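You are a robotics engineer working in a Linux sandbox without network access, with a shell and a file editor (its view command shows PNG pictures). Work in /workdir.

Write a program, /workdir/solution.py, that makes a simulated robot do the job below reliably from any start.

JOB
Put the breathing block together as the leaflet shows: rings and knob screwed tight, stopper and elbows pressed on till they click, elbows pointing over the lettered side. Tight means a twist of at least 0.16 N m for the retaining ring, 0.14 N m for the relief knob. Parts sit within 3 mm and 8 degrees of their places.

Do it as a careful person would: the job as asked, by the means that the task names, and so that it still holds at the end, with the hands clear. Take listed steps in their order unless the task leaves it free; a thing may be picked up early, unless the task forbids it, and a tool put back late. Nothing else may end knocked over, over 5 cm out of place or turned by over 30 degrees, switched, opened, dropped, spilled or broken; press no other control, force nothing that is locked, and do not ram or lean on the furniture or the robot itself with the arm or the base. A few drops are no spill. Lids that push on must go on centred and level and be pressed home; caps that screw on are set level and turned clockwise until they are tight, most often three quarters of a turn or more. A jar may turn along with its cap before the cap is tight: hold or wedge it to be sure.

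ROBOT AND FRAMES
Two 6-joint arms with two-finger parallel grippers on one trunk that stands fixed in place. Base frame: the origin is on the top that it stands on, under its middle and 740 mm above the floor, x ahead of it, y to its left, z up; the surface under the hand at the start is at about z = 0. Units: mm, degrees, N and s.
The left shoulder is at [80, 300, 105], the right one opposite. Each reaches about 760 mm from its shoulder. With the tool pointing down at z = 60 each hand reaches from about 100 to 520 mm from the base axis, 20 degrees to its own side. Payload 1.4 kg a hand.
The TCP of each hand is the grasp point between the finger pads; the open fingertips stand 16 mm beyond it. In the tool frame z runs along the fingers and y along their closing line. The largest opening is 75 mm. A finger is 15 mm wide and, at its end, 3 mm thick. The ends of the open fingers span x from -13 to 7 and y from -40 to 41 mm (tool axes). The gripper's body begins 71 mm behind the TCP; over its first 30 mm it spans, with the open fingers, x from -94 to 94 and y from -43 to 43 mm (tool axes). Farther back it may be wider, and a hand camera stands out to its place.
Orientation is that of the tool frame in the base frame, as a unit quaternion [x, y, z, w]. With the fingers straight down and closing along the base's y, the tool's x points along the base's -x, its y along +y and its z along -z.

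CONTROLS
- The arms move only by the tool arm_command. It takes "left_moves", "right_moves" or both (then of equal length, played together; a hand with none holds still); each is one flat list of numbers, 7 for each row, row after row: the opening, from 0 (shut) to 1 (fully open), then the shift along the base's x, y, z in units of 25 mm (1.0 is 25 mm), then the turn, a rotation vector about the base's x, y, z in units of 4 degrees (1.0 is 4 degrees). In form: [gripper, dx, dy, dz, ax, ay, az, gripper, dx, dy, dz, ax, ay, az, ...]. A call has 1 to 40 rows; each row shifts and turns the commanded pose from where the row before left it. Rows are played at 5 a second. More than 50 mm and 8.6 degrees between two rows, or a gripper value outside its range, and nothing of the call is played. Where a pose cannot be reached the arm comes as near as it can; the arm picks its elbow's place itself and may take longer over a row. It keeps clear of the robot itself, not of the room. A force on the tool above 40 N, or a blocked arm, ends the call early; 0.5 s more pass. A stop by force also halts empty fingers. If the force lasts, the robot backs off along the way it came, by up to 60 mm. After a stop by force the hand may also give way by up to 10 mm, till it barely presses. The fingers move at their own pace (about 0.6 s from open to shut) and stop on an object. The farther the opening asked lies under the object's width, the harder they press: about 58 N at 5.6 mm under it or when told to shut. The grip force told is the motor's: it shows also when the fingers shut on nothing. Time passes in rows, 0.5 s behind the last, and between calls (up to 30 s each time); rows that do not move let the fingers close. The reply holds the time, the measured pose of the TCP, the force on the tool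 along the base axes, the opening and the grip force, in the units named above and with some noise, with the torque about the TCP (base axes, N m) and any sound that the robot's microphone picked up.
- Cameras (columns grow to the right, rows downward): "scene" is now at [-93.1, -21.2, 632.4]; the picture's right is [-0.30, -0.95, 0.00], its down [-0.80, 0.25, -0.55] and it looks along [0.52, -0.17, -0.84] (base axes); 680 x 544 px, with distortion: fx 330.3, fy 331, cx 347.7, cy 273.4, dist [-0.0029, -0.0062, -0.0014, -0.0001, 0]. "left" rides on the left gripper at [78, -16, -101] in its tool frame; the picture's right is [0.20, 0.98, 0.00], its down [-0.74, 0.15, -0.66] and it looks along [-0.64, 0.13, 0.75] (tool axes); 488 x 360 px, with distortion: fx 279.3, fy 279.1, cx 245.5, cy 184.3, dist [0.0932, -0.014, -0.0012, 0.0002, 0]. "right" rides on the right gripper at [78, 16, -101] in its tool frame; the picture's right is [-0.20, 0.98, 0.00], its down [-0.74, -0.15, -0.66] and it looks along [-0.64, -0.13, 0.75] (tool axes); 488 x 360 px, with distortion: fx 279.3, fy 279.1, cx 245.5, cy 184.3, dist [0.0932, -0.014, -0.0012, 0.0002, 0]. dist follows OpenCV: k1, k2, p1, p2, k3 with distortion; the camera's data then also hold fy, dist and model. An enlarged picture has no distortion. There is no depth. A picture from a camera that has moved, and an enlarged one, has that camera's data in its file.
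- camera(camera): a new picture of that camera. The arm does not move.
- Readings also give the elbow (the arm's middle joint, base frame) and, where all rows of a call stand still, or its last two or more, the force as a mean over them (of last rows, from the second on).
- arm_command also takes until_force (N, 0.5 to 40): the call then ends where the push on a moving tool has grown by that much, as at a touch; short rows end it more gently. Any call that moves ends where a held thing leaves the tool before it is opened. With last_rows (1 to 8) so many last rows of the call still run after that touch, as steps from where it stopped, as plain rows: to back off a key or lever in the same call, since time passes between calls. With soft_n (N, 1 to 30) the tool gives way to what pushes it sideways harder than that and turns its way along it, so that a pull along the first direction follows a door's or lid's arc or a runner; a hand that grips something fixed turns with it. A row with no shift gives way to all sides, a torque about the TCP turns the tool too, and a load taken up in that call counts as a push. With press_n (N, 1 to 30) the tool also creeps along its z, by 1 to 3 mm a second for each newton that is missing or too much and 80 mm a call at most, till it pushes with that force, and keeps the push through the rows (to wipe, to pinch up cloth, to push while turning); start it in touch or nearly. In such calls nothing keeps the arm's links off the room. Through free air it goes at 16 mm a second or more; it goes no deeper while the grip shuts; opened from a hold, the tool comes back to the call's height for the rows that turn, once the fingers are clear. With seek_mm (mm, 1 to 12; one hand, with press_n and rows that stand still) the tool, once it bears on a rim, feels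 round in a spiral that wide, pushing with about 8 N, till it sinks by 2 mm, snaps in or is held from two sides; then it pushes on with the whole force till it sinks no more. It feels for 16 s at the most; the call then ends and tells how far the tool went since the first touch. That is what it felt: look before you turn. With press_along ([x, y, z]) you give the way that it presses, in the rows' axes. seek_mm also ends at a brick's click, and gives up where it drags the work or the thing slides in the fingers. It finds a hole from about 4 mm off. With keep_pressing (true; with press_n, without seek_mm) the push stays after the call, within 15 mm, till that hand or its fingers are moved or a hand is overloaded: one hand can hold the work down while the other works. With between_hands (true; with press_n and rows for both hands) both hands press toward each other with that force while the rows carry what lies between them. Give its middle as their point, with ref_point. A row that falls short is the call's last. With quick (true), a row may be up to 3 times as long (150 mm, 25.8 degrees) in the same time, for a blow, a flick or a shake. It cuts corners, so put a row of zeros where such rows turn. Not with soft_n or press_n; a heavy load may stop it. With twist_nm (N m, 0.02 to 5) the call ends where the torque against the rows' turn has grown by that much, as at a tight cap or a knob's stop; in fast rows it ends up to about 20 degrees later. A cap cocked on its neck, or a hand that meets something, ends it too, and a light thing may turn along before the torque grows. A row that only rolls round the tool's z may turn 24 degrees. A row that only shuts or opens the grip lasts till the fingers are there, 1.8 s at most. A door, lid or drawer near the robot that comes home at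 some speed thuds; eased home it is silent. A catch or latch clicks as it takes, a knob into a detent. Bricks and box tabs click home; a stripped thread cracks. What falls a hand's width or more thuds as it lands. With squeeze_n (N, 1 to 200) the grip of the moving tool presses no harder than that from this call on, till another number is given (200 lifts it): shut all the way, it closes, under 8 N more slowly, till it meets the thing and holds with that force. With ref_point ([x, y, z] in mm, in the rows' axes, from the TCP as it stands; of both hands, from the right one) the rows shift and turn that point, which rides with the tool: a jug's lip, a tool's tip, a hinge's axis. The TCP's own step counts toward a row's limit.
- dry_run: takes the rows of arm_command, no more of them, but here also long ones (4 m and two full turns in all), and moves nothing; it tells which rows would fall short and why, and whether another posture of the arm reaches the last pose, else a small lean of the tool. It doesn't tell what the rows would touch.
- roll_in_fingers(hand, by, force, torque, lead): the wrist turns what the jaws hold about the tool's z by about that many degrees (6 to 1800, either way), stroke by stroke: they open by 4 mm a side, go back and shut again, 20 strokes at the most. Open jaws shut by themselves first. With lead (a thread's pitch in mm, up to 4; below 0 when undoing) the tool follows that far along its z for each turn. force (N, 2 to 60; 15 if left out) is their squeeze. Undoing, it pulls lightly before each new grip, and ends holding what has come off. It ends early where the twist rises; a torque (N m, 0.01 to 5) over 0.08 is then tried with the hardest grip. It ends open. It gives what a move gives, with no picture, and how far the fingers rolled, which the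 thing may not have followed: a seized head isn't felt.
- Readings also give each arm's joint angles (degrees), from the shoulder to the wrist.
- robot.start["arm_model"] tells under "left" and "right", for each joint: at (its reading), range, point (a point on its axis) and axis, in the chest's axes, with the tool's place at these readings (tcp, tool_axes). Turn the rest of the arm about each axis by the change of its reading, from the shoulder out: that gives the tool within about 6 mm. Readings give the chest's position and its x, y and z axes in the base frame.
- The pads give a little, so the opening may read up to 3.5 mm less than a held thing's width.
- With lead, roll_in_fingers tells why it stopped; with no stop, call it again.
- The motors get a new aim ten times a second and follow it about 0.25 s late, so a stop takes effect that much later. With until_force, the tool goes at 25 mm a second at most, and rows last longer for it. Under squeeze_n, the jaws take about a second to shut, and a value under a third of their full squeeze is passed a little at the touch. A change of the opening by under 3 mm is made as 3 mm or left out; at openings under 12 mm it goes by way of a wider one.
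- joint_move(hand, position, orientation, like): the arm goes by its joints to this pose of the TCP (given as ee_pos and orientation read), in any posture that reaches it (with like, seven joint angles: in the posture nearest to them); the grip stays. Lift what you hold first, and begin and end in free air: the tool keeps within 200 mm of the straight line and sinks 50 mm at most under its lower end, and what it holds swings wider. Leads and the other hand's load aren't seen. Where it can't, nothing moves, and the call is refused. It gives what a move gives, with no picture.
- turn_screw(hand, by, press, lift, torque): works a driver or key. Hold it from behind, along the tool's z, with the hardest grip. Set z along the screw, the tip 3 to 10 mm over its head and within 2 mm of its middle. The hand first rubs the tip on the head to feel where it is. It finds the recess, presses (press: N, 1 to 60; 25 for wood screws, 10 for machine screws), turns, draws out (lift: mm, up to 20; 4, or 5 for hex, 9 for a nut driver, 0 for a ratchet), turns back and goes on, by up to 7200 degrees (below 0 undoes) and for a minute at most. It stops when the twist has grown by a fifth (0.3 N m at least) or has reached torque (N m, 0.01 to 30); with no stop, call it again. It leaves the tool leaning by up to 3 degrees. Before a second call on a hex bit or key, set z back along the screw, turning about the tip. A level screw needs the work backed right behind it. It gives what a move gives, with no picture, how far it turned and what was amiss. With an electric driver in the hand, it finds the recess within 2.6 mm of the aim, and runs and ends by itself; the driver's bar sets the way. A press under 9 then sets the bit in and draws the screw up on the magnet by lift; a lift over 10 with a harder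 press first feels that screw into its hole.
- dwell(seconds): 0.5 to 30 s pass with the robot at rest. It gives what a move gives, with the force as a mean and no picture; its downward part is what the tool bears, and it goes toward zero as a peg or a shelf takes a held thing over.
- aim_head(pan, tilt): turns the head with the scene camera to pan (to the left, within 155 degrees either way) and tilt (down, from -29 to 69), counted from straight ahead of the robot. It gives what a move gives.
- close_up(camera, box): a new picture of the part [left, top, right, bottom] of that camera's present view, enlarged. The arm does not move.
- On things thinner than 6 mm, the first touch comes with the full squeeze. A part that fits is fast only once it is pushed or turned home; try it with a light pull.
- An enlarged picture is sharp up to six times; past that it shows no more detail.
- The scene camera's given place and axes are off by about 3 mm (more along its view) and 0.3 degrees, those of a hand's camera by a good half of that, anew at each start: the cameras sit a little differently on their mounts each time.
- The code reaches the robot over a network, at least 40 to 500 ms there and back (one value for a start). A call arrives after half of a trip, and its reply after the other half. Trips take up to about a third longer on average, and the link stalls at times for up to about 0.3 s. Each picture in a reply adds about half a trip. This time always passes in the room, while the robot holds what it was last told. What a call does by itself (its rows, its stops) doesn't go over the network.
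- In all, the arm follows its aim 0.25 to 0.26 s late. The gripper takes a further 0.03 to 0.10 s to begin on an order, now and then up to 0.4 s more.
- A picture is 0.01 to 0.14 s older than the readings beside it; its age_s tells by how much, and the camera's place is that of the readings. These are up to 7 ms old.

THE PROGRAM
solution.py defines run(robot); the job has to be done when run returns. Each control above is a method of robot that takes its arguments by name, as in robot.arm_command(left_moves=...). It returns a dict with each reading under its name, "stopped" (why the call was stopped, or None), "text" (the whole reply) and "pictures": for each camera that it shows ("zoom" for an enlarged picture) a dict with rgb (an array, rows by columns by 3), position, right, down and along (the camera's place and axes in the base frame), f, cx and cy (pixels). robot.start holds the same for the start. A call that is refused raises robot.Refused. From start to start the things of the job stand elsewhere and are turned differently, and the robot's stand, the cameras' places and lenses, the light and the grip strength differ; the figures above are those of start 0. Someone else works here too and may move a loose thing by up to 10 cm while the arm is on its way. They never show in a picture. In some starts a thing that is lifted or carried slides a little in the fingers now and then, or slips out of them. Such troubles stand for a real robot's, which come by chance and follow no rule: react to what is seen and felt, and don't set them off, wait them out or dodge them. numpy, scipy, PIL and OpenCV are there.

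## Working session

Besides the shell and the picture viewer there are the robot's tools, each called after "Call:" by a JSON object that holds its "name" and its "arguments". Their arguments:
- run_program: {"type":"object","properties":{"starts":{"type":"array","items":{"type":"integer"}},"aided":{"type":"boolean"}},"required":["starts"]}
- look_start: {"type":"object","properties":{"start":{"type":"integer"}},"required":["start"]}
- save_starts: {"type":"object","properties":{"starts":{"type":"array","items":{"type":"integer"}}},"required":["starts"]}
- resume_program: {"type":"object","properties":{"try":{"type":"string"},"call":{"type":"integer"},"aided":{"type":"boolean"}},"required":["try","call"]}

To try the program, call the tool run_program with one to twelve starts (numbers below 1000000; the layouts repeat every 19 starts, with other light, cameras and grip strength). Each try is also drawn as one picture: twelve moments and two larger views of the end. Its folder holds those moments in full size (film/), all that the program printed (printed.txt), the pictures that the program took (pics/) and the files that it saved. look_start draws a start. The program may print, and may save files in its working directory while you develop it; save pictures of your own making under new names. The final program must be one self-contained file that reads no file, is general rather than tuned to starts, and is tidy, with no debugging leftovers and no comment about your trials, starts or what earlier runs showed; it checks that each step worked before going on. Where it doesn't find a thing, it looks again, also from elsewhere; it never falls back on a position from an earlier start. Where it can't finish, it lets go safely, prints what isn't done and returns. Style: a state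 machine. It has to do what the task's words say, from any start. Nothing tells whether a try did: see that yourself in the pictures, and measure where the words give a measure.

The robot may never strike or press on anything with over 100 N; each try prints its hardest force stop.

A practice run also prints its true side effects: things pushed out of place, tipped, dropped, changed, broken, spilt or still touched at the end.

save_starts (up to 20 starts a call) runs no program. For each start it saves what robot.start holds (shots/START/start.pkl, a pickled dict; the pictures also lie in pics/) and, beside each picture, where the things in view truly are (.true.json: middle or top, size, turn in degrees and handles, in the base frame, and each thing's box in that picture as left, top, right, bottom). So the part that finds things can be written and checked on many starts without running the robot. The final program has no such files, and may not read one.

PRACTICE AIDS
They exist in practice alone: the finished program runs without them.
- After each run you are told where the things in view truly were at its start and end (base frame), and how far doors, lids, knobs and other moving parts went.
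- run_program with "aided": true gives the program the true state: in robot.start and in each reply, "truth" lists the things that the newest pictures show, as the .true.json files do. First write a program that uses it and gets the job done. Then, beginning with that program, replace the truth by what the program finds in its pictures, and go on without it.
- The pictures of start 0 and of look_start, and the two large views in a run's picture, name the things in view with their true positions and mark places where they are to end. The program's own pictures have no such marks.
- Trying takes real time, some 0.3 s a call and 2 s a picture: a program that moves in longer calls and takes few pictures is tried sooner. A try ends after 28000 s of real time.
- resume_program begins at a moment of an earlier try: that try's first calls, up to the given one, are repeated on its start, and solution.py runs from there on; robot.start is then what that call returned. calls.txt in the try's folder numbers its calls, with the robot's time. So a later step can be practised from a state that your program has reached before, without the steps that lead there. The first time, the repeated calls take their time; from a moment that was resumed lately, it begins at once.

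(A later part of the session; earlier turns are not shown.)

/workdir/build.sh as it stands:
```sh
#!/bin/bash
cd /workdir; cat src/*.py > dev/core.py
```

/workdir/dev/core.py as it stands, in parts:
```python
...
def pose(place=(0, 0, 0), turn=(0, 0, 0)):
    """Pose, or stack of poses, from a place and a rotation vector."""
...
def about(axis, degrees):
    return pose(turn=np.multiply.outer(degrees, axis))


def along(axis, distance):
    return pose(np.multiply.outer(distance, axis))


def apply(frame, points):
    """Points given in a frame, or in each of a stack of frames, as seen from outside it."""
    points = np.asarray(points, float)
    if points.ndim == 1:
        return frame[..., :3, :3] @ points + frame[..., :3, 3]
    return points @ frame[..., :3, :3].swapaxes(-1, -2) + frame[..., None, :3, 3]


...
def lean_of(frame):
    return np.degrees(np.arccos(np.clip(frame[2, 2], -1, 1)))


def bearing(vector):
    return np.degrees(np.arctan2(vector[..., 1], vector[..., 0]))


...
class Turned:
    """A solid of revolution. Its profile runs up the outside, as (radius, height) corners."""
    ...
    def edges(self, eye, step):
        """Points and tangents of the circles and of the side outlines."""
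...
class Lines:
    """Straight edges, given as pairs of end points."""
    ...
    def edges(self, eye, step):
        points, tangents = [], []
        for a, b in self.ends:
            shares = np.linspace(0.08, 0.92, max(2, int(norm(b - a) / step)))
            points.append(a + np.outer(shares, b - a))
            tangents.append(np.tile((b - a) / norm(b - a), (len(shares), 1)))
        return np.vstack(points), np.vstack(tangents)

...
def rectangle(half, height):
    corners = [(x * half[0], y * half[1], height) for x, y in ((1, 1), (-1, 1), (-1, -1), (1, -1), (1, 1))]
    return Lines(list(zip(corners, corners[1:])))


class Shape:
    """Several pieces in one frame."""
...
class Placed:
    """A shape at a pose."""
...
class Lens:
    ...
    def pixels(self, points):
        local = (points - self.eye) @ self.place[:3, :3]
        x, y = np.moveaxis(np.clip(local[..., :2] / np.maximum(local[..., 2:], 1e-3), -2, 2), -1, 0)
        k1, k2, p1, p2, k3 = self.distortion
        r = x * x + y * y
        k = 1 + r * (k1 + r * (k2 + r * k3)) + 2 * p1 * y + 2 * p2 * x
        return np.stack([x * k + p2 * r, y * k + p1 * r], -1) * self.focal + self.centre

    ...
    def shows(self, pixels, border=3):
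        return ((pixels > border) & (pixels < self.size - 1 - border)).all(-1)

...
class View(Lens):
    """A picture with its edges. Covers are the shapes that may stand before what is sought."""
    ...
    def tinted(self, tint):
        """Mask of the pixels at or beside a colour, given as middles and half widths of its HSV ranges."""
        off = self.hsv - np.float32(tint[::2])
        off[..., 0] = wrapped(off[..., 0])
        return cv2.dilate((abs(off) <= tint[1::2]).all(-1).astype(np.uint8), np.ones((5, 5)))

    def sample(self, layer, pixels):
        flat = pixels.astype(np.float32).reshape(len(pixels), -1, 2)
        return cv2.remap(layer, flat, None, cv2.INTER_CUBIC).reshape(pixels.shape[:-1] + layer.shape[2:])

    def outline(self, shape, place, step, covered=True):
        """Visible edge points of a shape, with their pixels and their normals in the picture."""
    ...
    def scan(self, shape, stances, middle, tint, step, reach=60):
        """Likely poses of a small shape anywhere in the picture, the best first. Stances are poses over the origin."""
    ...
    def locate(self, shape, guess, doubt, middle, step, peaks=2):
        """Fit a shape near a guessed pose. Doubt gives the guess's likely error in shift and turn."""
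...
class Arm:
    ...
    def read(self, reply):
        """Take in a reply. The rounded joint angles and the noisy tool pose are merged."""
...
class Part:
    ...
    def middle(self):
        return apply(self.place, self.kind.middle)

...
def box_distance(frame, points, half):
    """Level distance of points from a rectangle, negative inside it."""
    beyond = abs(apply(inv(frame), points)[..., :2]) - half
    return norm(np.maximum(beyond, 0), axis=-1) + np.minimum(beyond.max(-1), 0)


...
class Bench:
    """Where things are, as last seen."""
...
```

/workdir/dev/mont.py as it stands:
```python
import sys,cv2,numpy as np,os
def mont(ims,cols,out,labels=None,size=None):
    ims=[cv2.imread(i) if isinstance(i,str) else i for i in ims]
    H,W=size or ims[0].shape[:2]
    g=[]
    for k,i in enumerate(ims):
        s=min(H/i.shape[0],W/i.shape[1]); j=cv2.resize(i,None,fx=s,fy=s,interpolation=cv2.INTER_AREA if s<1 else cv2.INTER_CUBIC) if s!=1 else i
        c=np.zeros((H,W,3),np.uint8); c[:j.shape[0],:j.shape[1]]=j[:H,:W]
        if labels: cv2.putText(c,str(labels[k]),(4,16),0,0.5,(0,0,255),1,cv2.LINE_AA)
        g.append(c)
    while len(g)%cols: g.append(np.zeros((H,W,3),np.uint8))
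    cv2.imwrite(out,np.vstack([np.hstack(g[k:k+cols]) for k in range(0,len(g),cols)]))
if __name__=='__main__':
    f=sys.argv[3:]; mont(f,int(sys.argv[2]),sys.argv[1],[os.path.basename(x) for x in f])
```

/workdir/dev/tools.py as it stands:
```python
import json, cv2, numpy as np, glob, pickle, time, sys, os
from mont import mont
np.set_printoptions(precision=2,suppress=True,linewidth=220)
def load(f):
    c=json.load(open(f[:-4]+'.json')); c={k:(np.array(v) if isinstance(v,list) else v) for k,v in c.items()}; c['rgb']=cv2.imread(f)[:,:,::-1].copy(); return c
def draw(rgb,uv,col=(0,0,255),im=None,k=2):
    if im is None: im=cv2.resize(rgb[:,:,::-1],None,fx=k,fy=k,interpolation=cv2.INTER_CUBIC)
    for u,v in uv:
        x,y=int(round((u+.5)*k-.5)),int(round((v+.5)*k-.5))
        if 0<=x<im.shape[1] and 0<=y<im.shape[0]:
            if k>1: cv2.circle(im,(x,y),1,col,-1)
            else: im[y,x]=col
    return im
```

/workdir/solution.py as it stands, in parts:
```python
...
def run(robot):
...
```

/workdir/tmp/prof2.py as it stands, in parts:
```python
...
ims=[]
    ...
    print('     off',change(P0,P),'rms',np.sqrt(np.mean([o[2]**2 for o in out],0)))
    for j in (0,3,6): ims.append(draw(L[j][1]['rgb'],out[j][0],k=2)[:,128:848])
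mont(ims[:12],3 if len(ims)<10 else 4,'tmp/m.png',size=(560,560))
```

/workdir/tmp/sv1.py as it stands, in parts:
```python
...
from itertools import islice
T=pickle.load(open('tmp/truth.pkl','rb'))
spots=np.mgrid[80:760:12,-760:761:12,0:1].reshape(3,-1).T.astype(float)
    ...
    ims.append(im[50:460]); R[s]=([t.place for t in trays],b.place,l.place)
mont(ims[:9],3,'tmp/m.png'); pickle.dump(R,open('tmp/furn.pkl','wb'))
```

View /workdir/tmp/m.png

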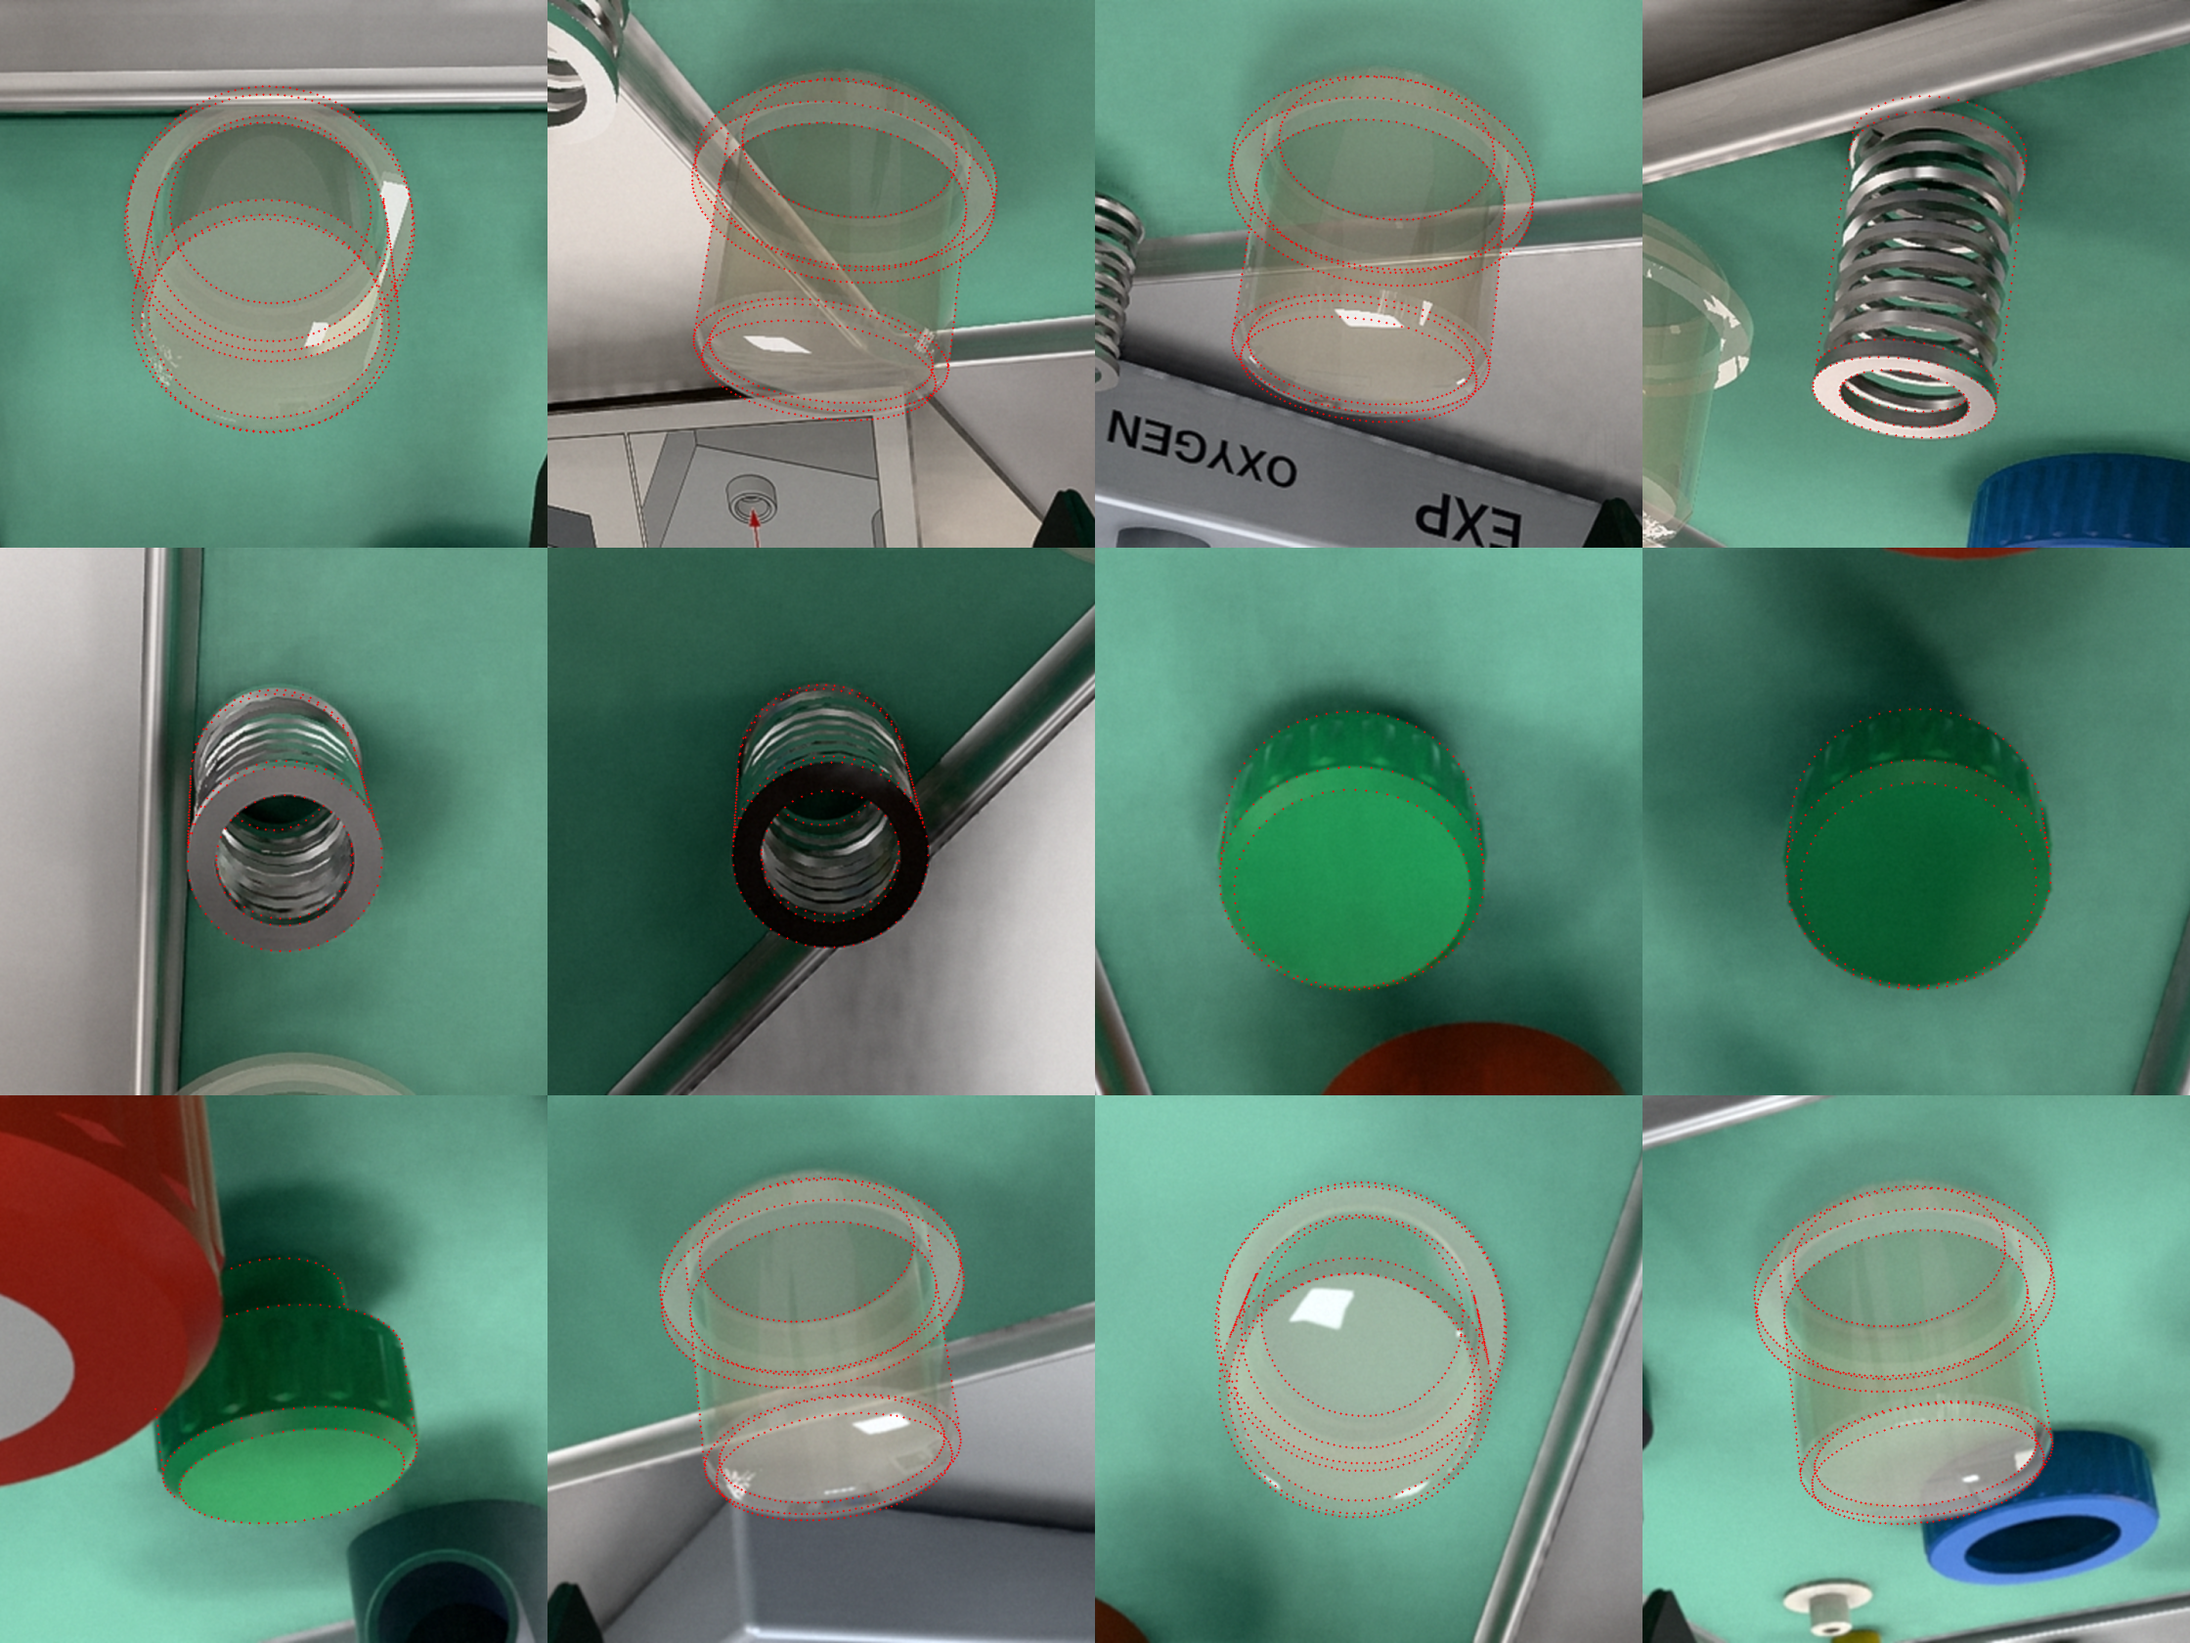

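```bash
cd /workdir && cat >> tmp/prof2.py <<'E'
E
python3 - <<'E'
s=open('/workdir/tmp/prof2.py').read()
s=s.replace("    for j in (0,3,6): ims.append(draw(L[j][1]['rgb'],out[j][0],k=2)[:,128:848])","""    rs=np.arange(1,kind.radius+1.5,.1); zs=np.arange(-2,kind.height+2,.1); H=np.zeros((len(zs),len(rs))); a=np.linspace(0,6.283,60,endpoint=False)
    for v,M in zip(vs,Ms):
        for iz,z in enumerate(zs):
            Pt=np.stack([np.outer(rs,np.cos(a)),np.outer(rs,np.sin(a)),z+0*np.outer(rs,a)],-1); uv=v.pixels(apply(M,Pt)); run=v.pixels(apply(M,Pt+.05*np.c_[-np.sin(a),np.cos(a),0*a]))-uv; run/=norm(run,axis=-1,keepdims=True)
            e=np.sqrt(((v.sample(v.dx,uv)*run[...,1:]-v.sample(v.dy,uv)*run[...,:1])**2).mean(-1)); H[iz]+=(e/(e+4*v.grain)).mean(1)/len(vs)
    pk=np.argwhere(H==cv2.dilate(H,np.ones((9,9)))); pk=sorted(pk,key=lambda p:-H[tuple(p)])[:11]; print('     peaks',[(round(rs[j],1),round(zs[i],1),round(H[i,j],2)) for i,j in pk].__repr__().replace('np.float64',''))
    ims.append(cv2.applyColorMap(cv2.normalize(H[::-1],None,0,255,32).astype(np.uint8),20))""").replace("3 if len(ims)<10 else 4","4")
open('/workdir/tmp/prof3.py','w').write(s)
E
python3 tmp/prof3.py dome poppet spring | tr -d '()' 
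```

```text
dome left {'a': 22.55, 'h0': 5.41, 'h1': 8.47, 'b': 18.51, 'c': 1.54, 'cz': 2.23, 'Tp': 35.79, 'i': 16.26, 'it': 33.11, 's': 18.37} [0.43 0.34 0.45 0.32 0.45 0.55 0.27 0.47]
     off [ 0.82  0.76 -0.51  0.12 -0.04 -0.85] rms [0.33 0.62 0.64 0.45 0.34 0.  ]
     peaks [22.6, 8.5, 0.66, 22.6, 5.4, 0.62, 17.1, 35.1, 0.61, 18.4, 5.4, 0.6, 18.5, 8.5, 0.6, 18.5, 33.6, 0.58, 16.2, 33.1, 0.57, 17.6, -0.6, 0.52, 16.3, 0.3, 0.51, 18.5, 0.3, 0.5, 17.5, 31.5, 0.48]
poppet left {'a': 10.41, 'h1': 2.96, 'b': 6.11, 'c': 1.41, 'Tp': 31.08} [0.69 0.73 0.68 0.73 0.76 0.67 0.77 0.75]
     off [ 0.09  1.24  0.76  0.29 -0.02  0.44] rms [0.27 0.69 0.24 0.23 0.09 0.  ]
     peaks [4.7, 31.1, 0.81, 6.2, 29.8, 0.79, 10.5, 3.0, 0.75, 10.6, 0.4, 0.59, 6.2, 3.1, 0.5, 6.3, 26.7, 0.48, 6.3, 8.7, 0.45, 6.4, 12.6, 0.45, 6.3, 13.8, 0.45, 2.8, 28.0, 0.44, 6.3, 6.9, 0.44]
spring left {'a': 9.79, 'i': 6.93, 'Tp': 29.66, 't': 1.88} [0.57 0.56 0.55 0.63 0.51 0.48 0.53 0.46]
     off [ 0.02  0.19  0.04 -0.18 -0.12 -2.44] rms [0.58 0.58 0.56 0.19 0.47 0.  ]
     peaks [6.9, 29.7, 0.85, 9.8, 29.7, 0.82, 1.2, 27.5, 0.65, 5.3, 28.8, 0.65, 9.8, 1.9, 0.64, 1.7, 27.3, 0.64, 1.0, 26.9, 0.64, 7.4, 3.4, 0.64, 4.0, 29.1, 0.64, 6.7, 28.1, 0.64, 7.9, 8.2, 0.64]
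dome right {'a': 22.57, 'h0': 5.65, 'h1': 8.67, 'b': 18.5, 'c': 1.49, 'cz': 1.76, 'Tp': 35.59, 'i': 16.32, 'it': 32.82, 's': 18.43} [0.32 0.38 0.33 0.37 0.33 0.46 0.33 0.46]
     off [-0.06 -1.16 -0.09 -0.3  -0.02 -0.05] rms [0.4  0.97 0.42 0.32 0.19 0.  ]
     peaks [17.0, 35.4, 0.65, 16.3, 32.8, 0.65, 22.6, 8.7, 0.61, 18.4, 5.7, 0.59, 22.6, 5.7, 0.58, 18.6, 33.0, 0.56, 18.5, 8.7, 0.54, 18.4, 34.0, 0.53, 17.5, -0.2, 0.51, 16.3, 0.6, 0.48, 18.5, 0.5, 0.46]
```

View /workdir/tmp/m.png

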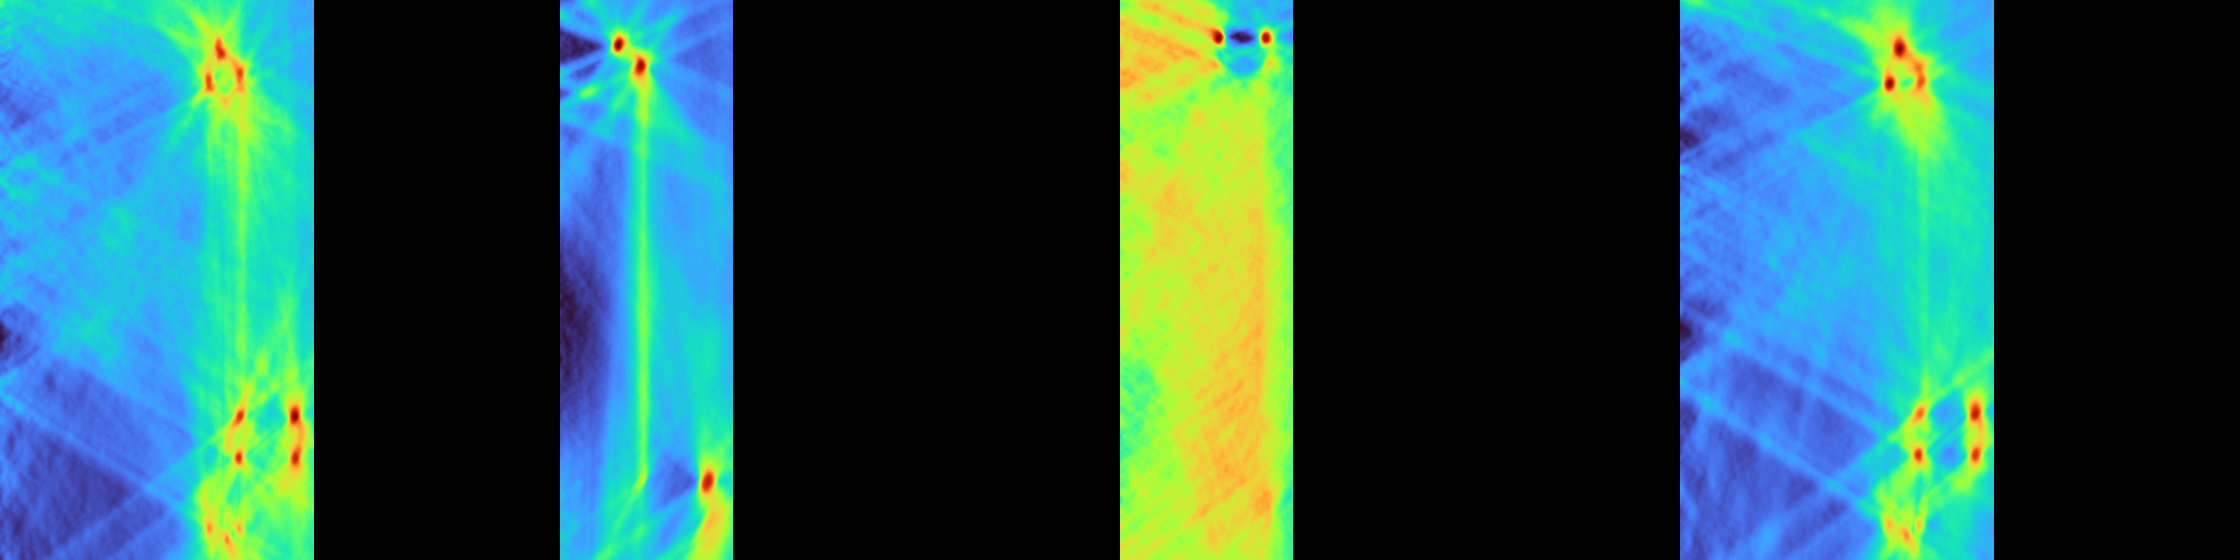

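```bash
cd /workdir && cat > src/d_parts.py <<'E'


# ---------------------------------------------------------------------------------- the kit

def port(x, y, outer, bore, top, floor):
    return Turned([(outer, 40), (outer, top - 0.9), (outer - 0.9, top), (bore + 1.2, top), (bore, top - 1.2),
                   (bore, 40), (floor, 40.25), (0, 40.25)], pose((x, y, 0)), unseen=(5,))


# The block's frame is on the table under its middle. Its lettered side faces along -y.
PORTS = {
    "INSP valve": port(-82, 30, 23.1, 18.9, 56, 11.9),
    "EXP valve": port(0, 30, 23.1, 18.9, 56, 11.9),
    "relief": port(82, 30, 17.1, 10.95, 62, 6.85),
    "INSP": port(-82, -42, 13.5, 9.5, 54, 5.9),
    "EXP": port(0, -42, 13.5, 9.5, 54, 5.9),
    "oxygen": port(82, -42, 13.0, 8.5, 50, 5.9),
}
VALVES, RELIEF, HOSES, OXYGEN = ("INSP valve", "EXP valve"), ("relief",), ("INSP", "EXP"), ("oxygen",)
BLOCK_HALF, BLOCK_TOP = (120, 70), 40
BLOCK, BLOCK_RIM = Shape(*PORTS.values()), rectangle(BLOCK_HALF, BLOCK_TOP)

TRAY_HALF, TRAY_FLOOR, TRAY_TOP = (130, 120), 8, 14
TRAY_MAT = rectangle((125, 115), 10)

# The leaflet leans back. Its frame is at the middle of its lower edge.
LEAFLET_HALF, LEAFLET_TOP = 210, np.array([0, 134, 265])
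LEAFLET = Lines([[X * x + LEAFLET_TOP * v / 297 for x in (-210, 210)] for v in (0, 96, 183, 270, 297)]
                + [[X * x + LEAFLET_TOP * v / 297 for v in (0, 297)] for x in (-210, -200, -120, 40, 200, 210)]
                + [[X * x + LEAFLET_TOP * v / 297 for v in (96, 270)] for x in (-40, 120)])

# Colours, as the middle and the half width of their hue, saturation and value.
MINT, GREEN = (152, 22, 0.45, 0.25, 0.7, 0.35), (138, 20, 0.8, 0.25, 0.5, 0.45)
BLUE, RED, YELLOW = (215, 20, 0.75, 0.3, 0.6, 0.45), (5, 20, 0.75, 0.3, 0.6, 0.45), (48, 22, 0.75, 0.3, 0.6, 0.45)
BLACK, WHITE = (0, 180, 0.5, 0.5, 0, 0.25), (0, 180, 0, 0.25, 1, 0.5)
GREY, CLEAR = (0, 180, 0, 0.28, 0.5, 0.42), (0, 180, 0, 0.42, 1, 0.75)


@dataclass(eq=False)
class Kind:
    """A kind of part. Its frame is at the middle of its foot, with z up as it is mounted."""
    name: str
    ports: tuple
    joint: str          # loose, screw or press
    tint: tuple
    shape: Shape
    width: float        # where it is gripped
    hold: float         # height on the part that the fingertips reach down to
    entry: float        # height of its foot over the table where it first meets its port
    rest: float         # height of its foot when it is home
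    either_way_up: bool = False

    def __post_init__(self):
        self.body = self.shape.pieces[0]
        self.round = len(self.shape.pieces) == 1
        self.height, self.radius = self.body.top, self.body.radius
        self.middle = Z * self.height / 2
        self.size = np.hypot(self.radius if self.round else SPOUT.top, self.height / 2)

    def stances(self, fallen):
        """The poses in which it can rest on level ground: the upright ones, or all the others."""
        yaws = np.arange(0, 360, 15)
        if not fallen:
            return [pose()] if self.round else list(about(Z, yaws))
        hull = cv2.convexHull(np.float32(np.r_[self.body.profile, self.body.profile * (-1, 1)]))[:, 0]
        stances = []
        for corner, (dr, dz) in zip(hull, np.roll(hull, -1, 0) - hull):
            down = np.array([dz, 0, -dr]) / np.hypot(dr, dz)
            stance = along(Z, down[::2] @ corner) @ about(Y, bearing(np.array([-down[2], down[0]])))
            if dz > 8 or (dz < -8 and not self.round):
                stances += list(about(Z, yaws[:12 if self.either_way_up else None]) @ stance)
        if not self.either_way_up:
            stances += [upright @ pose(Z * self.height, X * 180) for upright in self.stances(False)]
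        return stances


SEAT = Kind("valve seat", VALVES, "loose", BLACK, Shape(Turned(
    [(0, 0), (17.5, 0), (18.45, 1), (18.45, 7.9), (15.65, 7.9), (15.65, 24.8), (14.45, 26), (12.55, 26), (4, 26),
     (2.3, 26), (2.3, 39.5), (0.9, 41), (0, 41)])), width=31.3, hold=17, entry=56, rest=40)
DISC = Kind("valve disc", VALVES, "loose", WHITE, Shape(Turned(
    [(2.85, 0), (13.55, 0), (13.55, 2), (6, 2), (6, 12), (2.85, 12), (2.85, 0)], unseen=(6,))),
    width=12, hold=4, entry=81, rest=66)
DOME = Kind("valve dome", VALVES, "loose", CLEAR, Shape(Turned(
    [(17.5, 0), (18.45, 0.9), (18.45, 6), (22.55, 6), (22.55, 9), (18.5, 9), (18.5, 34.2), (17, 35.7), (0, 37),
     (0, 34.7), (16.3, 33.3), (16.3, 0.9)], unseen=(0,), clear=True)), width=37, hold=20, entry=66, rest=50)
RING = Kind("retaining ring", VALVES, "screw", BLUE, Shape(Turned(
    [(24.2, 0), (27.95, 0), (27.95, 15.2), (27.15, 16), (19.07, 16), (19.07, 13), (24.2, 13), (24.2, 0)],
    unseen=(7,))), width=55.5, hold=4, entry=73, rest=46)
POPPET = Kind("relief poppet", RELIEF, "loose", YELLOW, Shape(Turned(
    [(0, 0), (9.5, 0), (10.5, 1), (10.5, 3.9), (6.17, 3.9), (6.17, 30.65), (4.72, 32), (0, 32)])),
    width=12.3, hold=21, entry=62, rest=40)
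SPRING = Kind("relief spring", RELIEF, "loose", GREY, Shape(Turned(
    [(6.9, 0), (9.8, 0), (9.8, 1.9), (9.4, 1.9), (9.4, 27.8), (9.8, 27.8), (9.8, 29.7), (6.9, 29.7), (6.9, 27.8),
     (6.9, 0)], unseen=(3, 4, 9))), width=19.6, hold=18, entry=72, rest=44, either_way_up=True)
KNOB = Kind("relief knob", RELIEF, "screw", RED, Shape(Turned(
    [(0, 0), (21.9, 0), (21.9, 29.3), (19.44, 31.9), (12.04, 31.9), (0, 31.9)])),
    width=43.8, hold=14, entry=64, rest=50)
SENSOR = Kind("flow sensor", HOSES, "loose", YELLOW, Shape(Turned(
    [(5.45, 0), (8, 0), (9, 1), (9, 11.9), (9, 16.1), (9, 27), (8, 28), (5.45, 28), (5.45, 0)], unseen=(8,))),
    width=18, hold=16, entry=54, rest=40, either_way_up=True)
SPOUT = Turned([(10.55, 13), (10.55, 38.4), (8.8, 38.4), (8.8, 13)], pose((0, 0, 24.7), (90, 0, 0)), unseen=(0, 3))
ELBOW = Kind("hose elbow", HOSES, "press", GREY, Shape(Turned(
    [(0, 0), (17, 0), (17, 35), (14, 38), (0, 38)]), SPOUT), width=34, hold=18, entry=68, rest=40)
STOPPER = Kind("port stopper", OXYGEN, "press", GREEN, Shape(Turned(
    [(0, 0), (6.7, 0), (7.7, 1), (7.7, 9), (12.95, 9), (12.95, 19.5), (11.45, 21), (0, 21)])),
    width=25.9, hold=11, entry=50, rest=41)
KINDS = (SEAT, DISC, DOME, RING, POPPET, SPRING, KNOB, SENSOR, ELBOW, STOPPER)      # in the leaflet's order
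E
./build.sh; cat > tmp/sv2.py <<'E'
import sys; sys.path.insert(0,'dev')
from core import *
from tools import *
import collections
T=pickle.load(open('tmp/truth.pkl','rb')); R=pickle.load(open('tmp/furn.pkl','rb'))
for k in KINDS: print(k.name,sorted({(round(lean_of(s)),round(apply(s,k.middle)[2])) for s in k.stances(True)}),end='; ')
good=collections.defaultdict(list); bad=collections.defaultdict(list)
for s in map(int,sys.argv[1:]):
    trays,block,leaf=R[s]; b=Bench([]); b.trays=trays; t0=time.time(); best={}
    for f in sorted(glob.glob(f'runs/008_start{s}/pics/01?_zoom.png')+glob.glob(f'runs/008_start{s}/pics/009_zoom.png')):
        v=View(load(f))
        if not any(v.shows(v.pixels(apply(t,TRAY_MAT.ends[:,0]*.8)),0).any() for t in trays): continue
        for k in KINDS:
            c=v.scan(k.shape,[along(Z,8)@x for x in k.stances(False)],k.middle,k.tint,2.5); done=[]
            for g in c:
                m=apply(g.place,k.middle)
                if min(box_distance(t,m,TRAY_HALF) for t in trays)>60 or box_distance(block,m,BLOCK_HALF)<0 or any(norm(m-d)<15 for d in done): continue
                done.append(m); fit=v.locate(k.shape,g.place,(2,2,.3,.5,.5,0 if k.round else 8),k.middle,1.5,1)
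                px=v.outline(k.shape,fit.place,1.5)[1]; full=len(Placed(k.shape,fit.place).edges(v.eye,1.5)[0]); x,y=np.round(px).astype(int).T
                if len(px)>.9*full:
                    sh=v.tinted(k.tint)[y,x].mean(); near=[t for t in T[s] if norm(m[:2]-t['centre'][:2])<22]
                    if any(t['name']==k.name for t in near) or (k is STOPPER and not near and sh>.7 and fit.score>.3): good[k.name].append((g.score,fit.score,sh))
                    else: bad[k.name].append((round(fit.score*sh**.5,2),round(float(g.score),2),round(fit.score,2),round(sh,2),s,near[0]['name'][-5:] if near else m[:2].round().tolist()))
                if len(done)==3: break
    print(s,round(time.time()-t0),end=' ')
print()
for k in KINDS:
    g=np.array(good[k.name]); print(k.name,len(g),'min',g.min(0),'med',np.median(g,0),'minprod',round((g[:,1]*g[:,2]**.5).min(),2)); print('    ',str(sorted(bad[k.name],key=lambda x:-x[0])[:5]).replace('np.float64','').replace('(','').replace(')',''))
E
python3 tmp/sv2.py 0 1 3 4 7 9 10 13 15 16
```

```text
valve seat [(99, 16), (132, 14), (180, 20)]; valve disc [(127, 8), (180, 6)]; valve dome [(99, 21), (180, 18)]; retaining ring [(90, 28), (180, 8)]; relief poppet [(99, 8), (180, 16)]; relief spring [(90, 10)]; relief knob [(90, 22), (180, 16)]; flow sensor [(90, 9)]; hose elbow [(90, 17), (180, 19)]; port stopper [(90, 13), (180, 10)]; 0 10 1 16 3 11 4 18 7 7 9 18 10 19 13 16 15 16 16 14 
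valve seat 26 min [0.07 0.13 0.18] med [0.29 0.63 0.74] minprod 0.05
     [0.15, 0.07, 0.15, 1.0, 15, [-26.0, -657.0], 0.13, 0.09, 0.18, 0.51, 0, ' ring', 0.1, 0.08, 0.17, 0.32, 4, ' ring', 0.1, 0.09, 0.16, 0.39, 10, ' ring', 0.1, 0.06, 0.19, 0.29, 10, ' ring']
valve disc 26 min [0.12 0.28 0.41] med [0.38 0.72 1.  ] minprod 0.18
     [0.45, 0.35, 0.46, 0.97, 13, [345.0, 207.0], 0.44, 0.37, 0.44, 1.0, 13, ' seat', 0.43, 0.32, 0.44, 0.95, 9, ' seat', 0.43, 0.37, 0.43, 1.0, 9, ' seat', 0.43, 0.37, 0.43, 0.99, 13, ' seat']
valve dome 18 min [0.05 0.17 1.  ] med [0.23 0.37 1.  ] minprod 0.17
     [0.37, 0.26, 0.37, 1.0, 9, [261.0, -423.0], 0.3, 0.21, 0.33, 0.86, 3, ' seat', 0.26, 0.23, 0.27, 0.89, 9, ' seat', 0.26, 0.22, 0.28, 0.84, 10, ' seat', 0.26, 0.19, 0.28, 0.86, 15, ' seat']
retaining ring 28 min [0.03 0.14 0.62] med [0.45 0.66 0.97] minprod 0.11
     [0.05, 0.01, 0.15, 0.1, 13, [294.0, 214.0], 0.04, 0.02, 0.09, 0.15, 0, [352.0, -453.0], 0.04, 0.03, 0.14, 0.07, 13, ' seat', 0.04, 0.03, 0.08, 0.26, 15, [126.0, -552.0], 0.03, 0.02, 0.11, 0.07, 0, [326.0, -477.0]]
relief poppet 14 min [0.07 0.17 0.34] med [0.33 0.69 0.93] minprod 0.1
     [0.32, 0.21, 0.36, 0.77, 16, 'ensor', 0.31, 0.2, 0.36, 0.74, 3, 'ensor', 0.31, 0.19, 0.36, 0.74, 9, 'ensor', 0.31, 0.21, 0.35, 0.75, 16, 'ensor', 0.29, 0.19, 0.35, 0.68, 9, 'ensor']
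relief spring 14 min [0.12 0.21 0.58] med [0.31 0.55 0.97] minprod 0.16
     [0.32, 0.27, 0.38, 0.7, 13, 'ensor', 0.3, 0.21, 0.39, 0.58, 3, 'ensor', 0.3, 0.21, 0.35, 0.75, 10, 'ensor', 0.3, 0.23, 0.38, 0.63, 13, 'ensor', 0.28, 0.22, 0.35, 0.63, 9, 'ensor']
relief knob 8 min [0.36 0.77 0.99] med [0.49 0.8  1.  ] minprod 0.77
     [0.75, 0.43, 0.76, 0.98, 16, [308.0, -468.0], 0.18, 0.05, 0.24, 0.56, 16, [287.0, -445.0], 0.16, 0.1, 0.21, 0.55, 3, [577.0, -276.0], 0.16, 0.08, 0.21, 0.56, 10, [361.0, -356.0], 0.15, 0.11, 0.21, 0.56, 4, [409.0, -234.0]]
flow sensor 33 min [0.02 0.04 0.12] med [0.42 0.69 0.94] minprod 0.01
     [0.24, 0.12, 0.3, 0.62, 15, 'oppet', 0.22, 0.05, 0.29, 0.59, 10, [340.0, 273.0], 0.22, 0.11, 0.29, 0.62, 15, 'oppet', 0.2, 0.06, 0.27, 0.52, 15, 'oppet', 0.19, 0.09, 0.21, 0.75, 1, 'oppet']
hose elbow 23 min [0.16 0.36 0.63] med [0.22 0.6  0.79] minprod 0.29
     [0.34, 0.25, 0.37, 0.86, 3, ' dome', 0.34, 0.17, 0.36, 0.92, 10, ' dome', 0.32, 0.26, 0.34, 0.86, 13, ' dome', 0.31, 0.24, 0.34, 0.85, 13, ' dome', 0.3, 0.24, 0.3, 1.0, 4, ' dome']
port stopper 6 min [0.25 0.59 0.63] med [0.26 0.63 0.8 ] minprod 0.53
     [0.57, 0.23, 0.7, 0.66, 4, [450.0, -288.0], 0.53, 0.22, 0.68, 0.63, 4, [451.0, -289.0], 0.39, 0.15, 0.6, 0.41, 1, [371.0, -231.0], 0.26, 0.14, 0.3, 0.79, 10, [347.0, -282.0], 0.25, 0.14, 0.3, 0.71, 10, [346.0, -280.0]]
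```

```bash
cd /workdir && grep -A34 "^hose elbow" runs/015_start12/notes.txt | cut -c1-110 | sed -n '1,7p;16,34p'; grep -A30 "^port stopper" runs/015_start12/notes.txt | cut -c1-110; grep -A75 "^relief knob" runs/015_start12/notes.txt | cut -c1-100 | sed -n '6,20p;40,52p'
```

```text
hose elbow left yaw 65.0 clear 30.32 q [ -0.3   15.55 105.56  53.4  -14.69 -67.86] t 435.8
  far 0.38 [ 7.78 10.53  0.81  0.52 -0.04 -1.01]
  near 0.43 [-0.02  0.87  0.1   0.25 -0.01 -0.28]
  width 33.4 15.7 [-0.14 -0.4  -1.23  0.03 -0.03 -0.44]
  held 0.37 [ 0.62  0.9  -0.2  -0.79 -0.06  0.  ]
  over EXP clear 9.28 [-50.18  31.18  74.56  74.96  13.87  84.84]
  held 0.42 [-0.02  0.01  0.   -0.01  0.02 -0.  ]
   to 52.0 [ 0.2 -0.7 50.5 -0.1  0.3] F [ 1.8 -2.  -0.2] M 0.0 
   to 50.0 [ 0.4 -0.4 48.6 -0.2  0.3] F [ 1.9 -2.   1.2] M 0.0 
   to 48.0 [ 0.9 -0.2 45.2 -0.2  0.2] F [ 1.9 -2.9  0.8] M 0.0 
   to 46.0 [ 0.1  0.3 43.1 -0.1  0.1] F [ 2.9 -3.3  0.1] M -0.01 
   to 44.0 [ 0.4  0.4 41.9  0.   0.1] F [ 1.6 -3.5  3.5] M -0.04 
   to 42.0 [ 0.3  0.7 41.5  0.1  0. ] F [ 0.3 -0.8  3. ] M -0.02 
   to 40.0 [ 0.4  0.3 41.2  0.1  0. ] F [ 2.8 -2.2  7.9] M 0.0 
   to 38.0 [ 0.5  0.3 40.7  0.5  0. ] F [ 1.7 -2.4 10.5] M -0.03 
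   to 36.0 [ 0.3  0.2 40.2  0.6  0.1] F [ 1.  -0.7 12.7] M -0.01 
   to 34.0 [ 0.4  0.1 39.7  0.7  0.1] F [-1.1  0.9 14.1] M 0.05 
   to 32.0 [-0.1 -0.  38.3  0.9  0.1] F [ 0.8 -0.5 17.9] M 0.0 heard: snap
   to 30.0 [ 0.1  0.6 37.7  0.6  0.1] F [-1.9  3.  17.1] M -0.03 
   to 28.0 [ 0.1  0.6 36.6  0.6  0.1] F [-0.6  0.4 19.5] M -0.04 
   to 37.6 [ 0.3 -0.2 38.3  0.   0. ] F [-4.3  3.5 -1.3] M 0.0 
  check 0.51 [-0.38  0.32 -1.75  0.09  0.02  1.5 ]
right mount 0.89 [ 2.12  1.29 -1.31  0.06 -0.11  0.05]
 cal 39 [0.41 0.37 0.36 0.35 0.3  0.34] [0.01 0.   0.01 0.01 0.02 0.01]
 cal 39 [0.41 0.38 0.36 0.35 0.3  0.34] [0.04 0.13 0.11 0.04 0.02 0.04]
 cal 39 [0.41 0.37 0.36 0.35 0.3  0.34] [0.34 0.14 0.52 0.22 0.23 0.12]
port stopper right yaw -10 clear 23.55 q [ -8.66   5.37 120.04  42.19   1.49  -0.25] t 703.1
  far 0.51 [-5.51  0.87  4.05  0.16 -0.35  0.  ]
  near 0.46 [-0.31 -0.29 -0.36  0.08 -0.13 -0.  ]
  width 25.0 14.4 [ 1.11 -0.01 -1.04 -0.03  0.16  0.85]
  held 0.44 [-0.03  0.36  0.61 -0.33 -0.09  0.  ]
  over oxygen clear 6.07 [59.19 26.57 83.91 56.93  0.64  2.09]
  held 0.54 [-0.05  0.01  0.05 -0.07 -0.08  0.  ]
   seen [ 1.1 -0.5 53.9 -0.4 -0.1] F [0.7 0.6 2.1] M 0.02 
   to 48.0 [ 0.7  0.2 51.9 -0.5  0.3] F [ 0.2  0.  11.8] M -0.02 
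   to 46.0 [ 0.7  0.2 51.5 -0.5  0.4] F [-1.3  0.5 14. ] M 0.0 
   to 44.0 [ 0.5  0.5 51.2 -0.5  0.5] F [-1.5  0.1 15.9] M -0.02 
   to 42.0 [-0.6  5.  47.2 -0.4 -0.4] F [-2.  -1.5 11.3] M 0.01 
   to 40.0 [-0.9  5.8 46.2 -0.3 -0.7] F [-1.7 -2.6 14.3] M -0.03 
   to 38.0 [-1.   7.1 43.4 -0.3 -1.1] F [-1.9 -0.5 12.9] M 0.02 
   to 36.0 [-1.   7.2 43.2 -0.3 -1.1] F [-1.4 -1.4 18.4] M -0.01 
   to 34.0 [-0.1  3.5 38.8 -0.5 -0.5] F [-0.8  0.  11.8] M -0.05 heard: snap
   to 32.0 [-0.   3.7 38.5 -0.5 -0.2] F [-0.8 -0.6 16.7] M 0.0 
   to 30.0 [-0.   3.7 37.4 -0.6 -0.1] F [-1.2 -1.7 17.9] M -0.01 
   to 28.0 [-0.1  3.6 36.4 -0.6 -0.1] F [-1.1 -1.5 18.8] M -0.02 
   to 26.0 [ 0.   3.2 35.1 -0.6  0. ] F [-1.8 -1.7 19.4] M -0.01 
   to 36.1 [-0.   2.8 37.2 -0.4 -0.7] F [-3.8 -3.1 -5.7] M 0.06 
  check 0.56 [-2.1  -1.22  4.52  0.47 -0.28  0.  ]
  over relief clear 7.19 [ 62.35  14.54  98.02  67.02 -14.71 -84.  ]
  held 0.69 [ 0.07  0.   -0.05  0.02  0.06 -0.  ]
   seen [ 0.9 -0.1 66.4 -0.1 -0.5] F [-0.5 -1.8 -0.9] M 0.01 
   to 61.5 [-0.3  0.5 59.9  0.  -0.2] F [ 1.7  1.1 -0.3] M 0.04 
   to 59.0 [ 0.1  0.1 58.1  0.  -0.1] F [0.9 0.3 0.4] M -0.01 
   to 56.5 [-0.6  0.3 57.   0.2 -0.1] F [2.3 2.4 7. ] M 0.03 
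   turn 20 [-1.4  0.1 57.3  0.3 -0.1] F [0.4 0.2 1.7] M 0.12 
   turn 40 [-1.4  0.3 56.8  0.1  0. ] F [0.7 1.3 4.4] M 0.06 
   turn 80 [-0.8  1.  56.4 -0.1 -0. ] F [0.9 0.5 4.8] M 0.06 
   turn 120 [-0.1  1.5 56.1 -0.3 -0.2] F [ 0.3 -1.3  5.3] M 0.07 
   turn 160 [-0.3  0.9 55.8 -0.1  0.2] F [ 0.2 -3.3  2.5] M 0.04 
   regrip [-1.   0.1 56.4 -0.2 -0.2] F [-1.3 -2.2  0.6] M -0.02 
   turn 200 [-0.4  0.2 55.6 -0.1  0.4] F [0.3 1.9 7.7] M 0.02 
   turn 240 [-0.4  0.2 55.4  0.1  0.4] F [0.4 0.3 6.3] M 0.07 
   turn 280 [-0.5  0.8 54.9  0.2  0.4] F [ 0.2 -3.4  3.6] M 0.06 
   turn 920 [-0.5  0.  45.6  0.4  0. ] F [ 0.  -3.4  3.2] M 0.04 
   turn 960 [-1.2  0.6 45.4  0.6  0.3] F [ 0.7 -2.5  6.8] M 0.07 
   regrip [ 0.9  0.9 45.3  0.1 -0.5] F [-1.2 -1.4 -0.5] M -0.03 
   turn 1000 [-0.7 -0.6 44.3 -0.2  0.3] F [0.6 1.3 8.9] M 0.08 
   turn 1040 [-0.4 -0.6 44.1 -0.1  0.4] F [0.4 0.2 7.2] M 0.05 
   turn 1060 [-0.4 -0.3 44.   0.1  0.2] F [ 0.3 -4.   5.9] M 0.12 
   turn 1080 [-1.2 -0.3 44.   0.3  0.1] F [ 0.5 -0.7  9. ] M 0.28 
   turn 1100 [-3.8 -4.1 43.4  1.4  1. ] F [ 1.2 -3.4  5. ] M 0.5 
  check 0.65 [-1.5  -0.03  5.54  0.57 -0.75  0.  ]
port stopper right yaw -10 clear 23.55 q [ -8.66   5.37 120.04  42.19   1.49  -0.25] t 703.1
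  far 0.51 [-5.51  0.87  4.05  0.16 -0.35  0.  ]
  near 0.46 [-0.31 -0.29 -0.36  0.08 -0.13 -0.  ]
  width 25.0 14.4 [ 1.11 -0.01 -1.04 -0.03  0.16  0.85]
```

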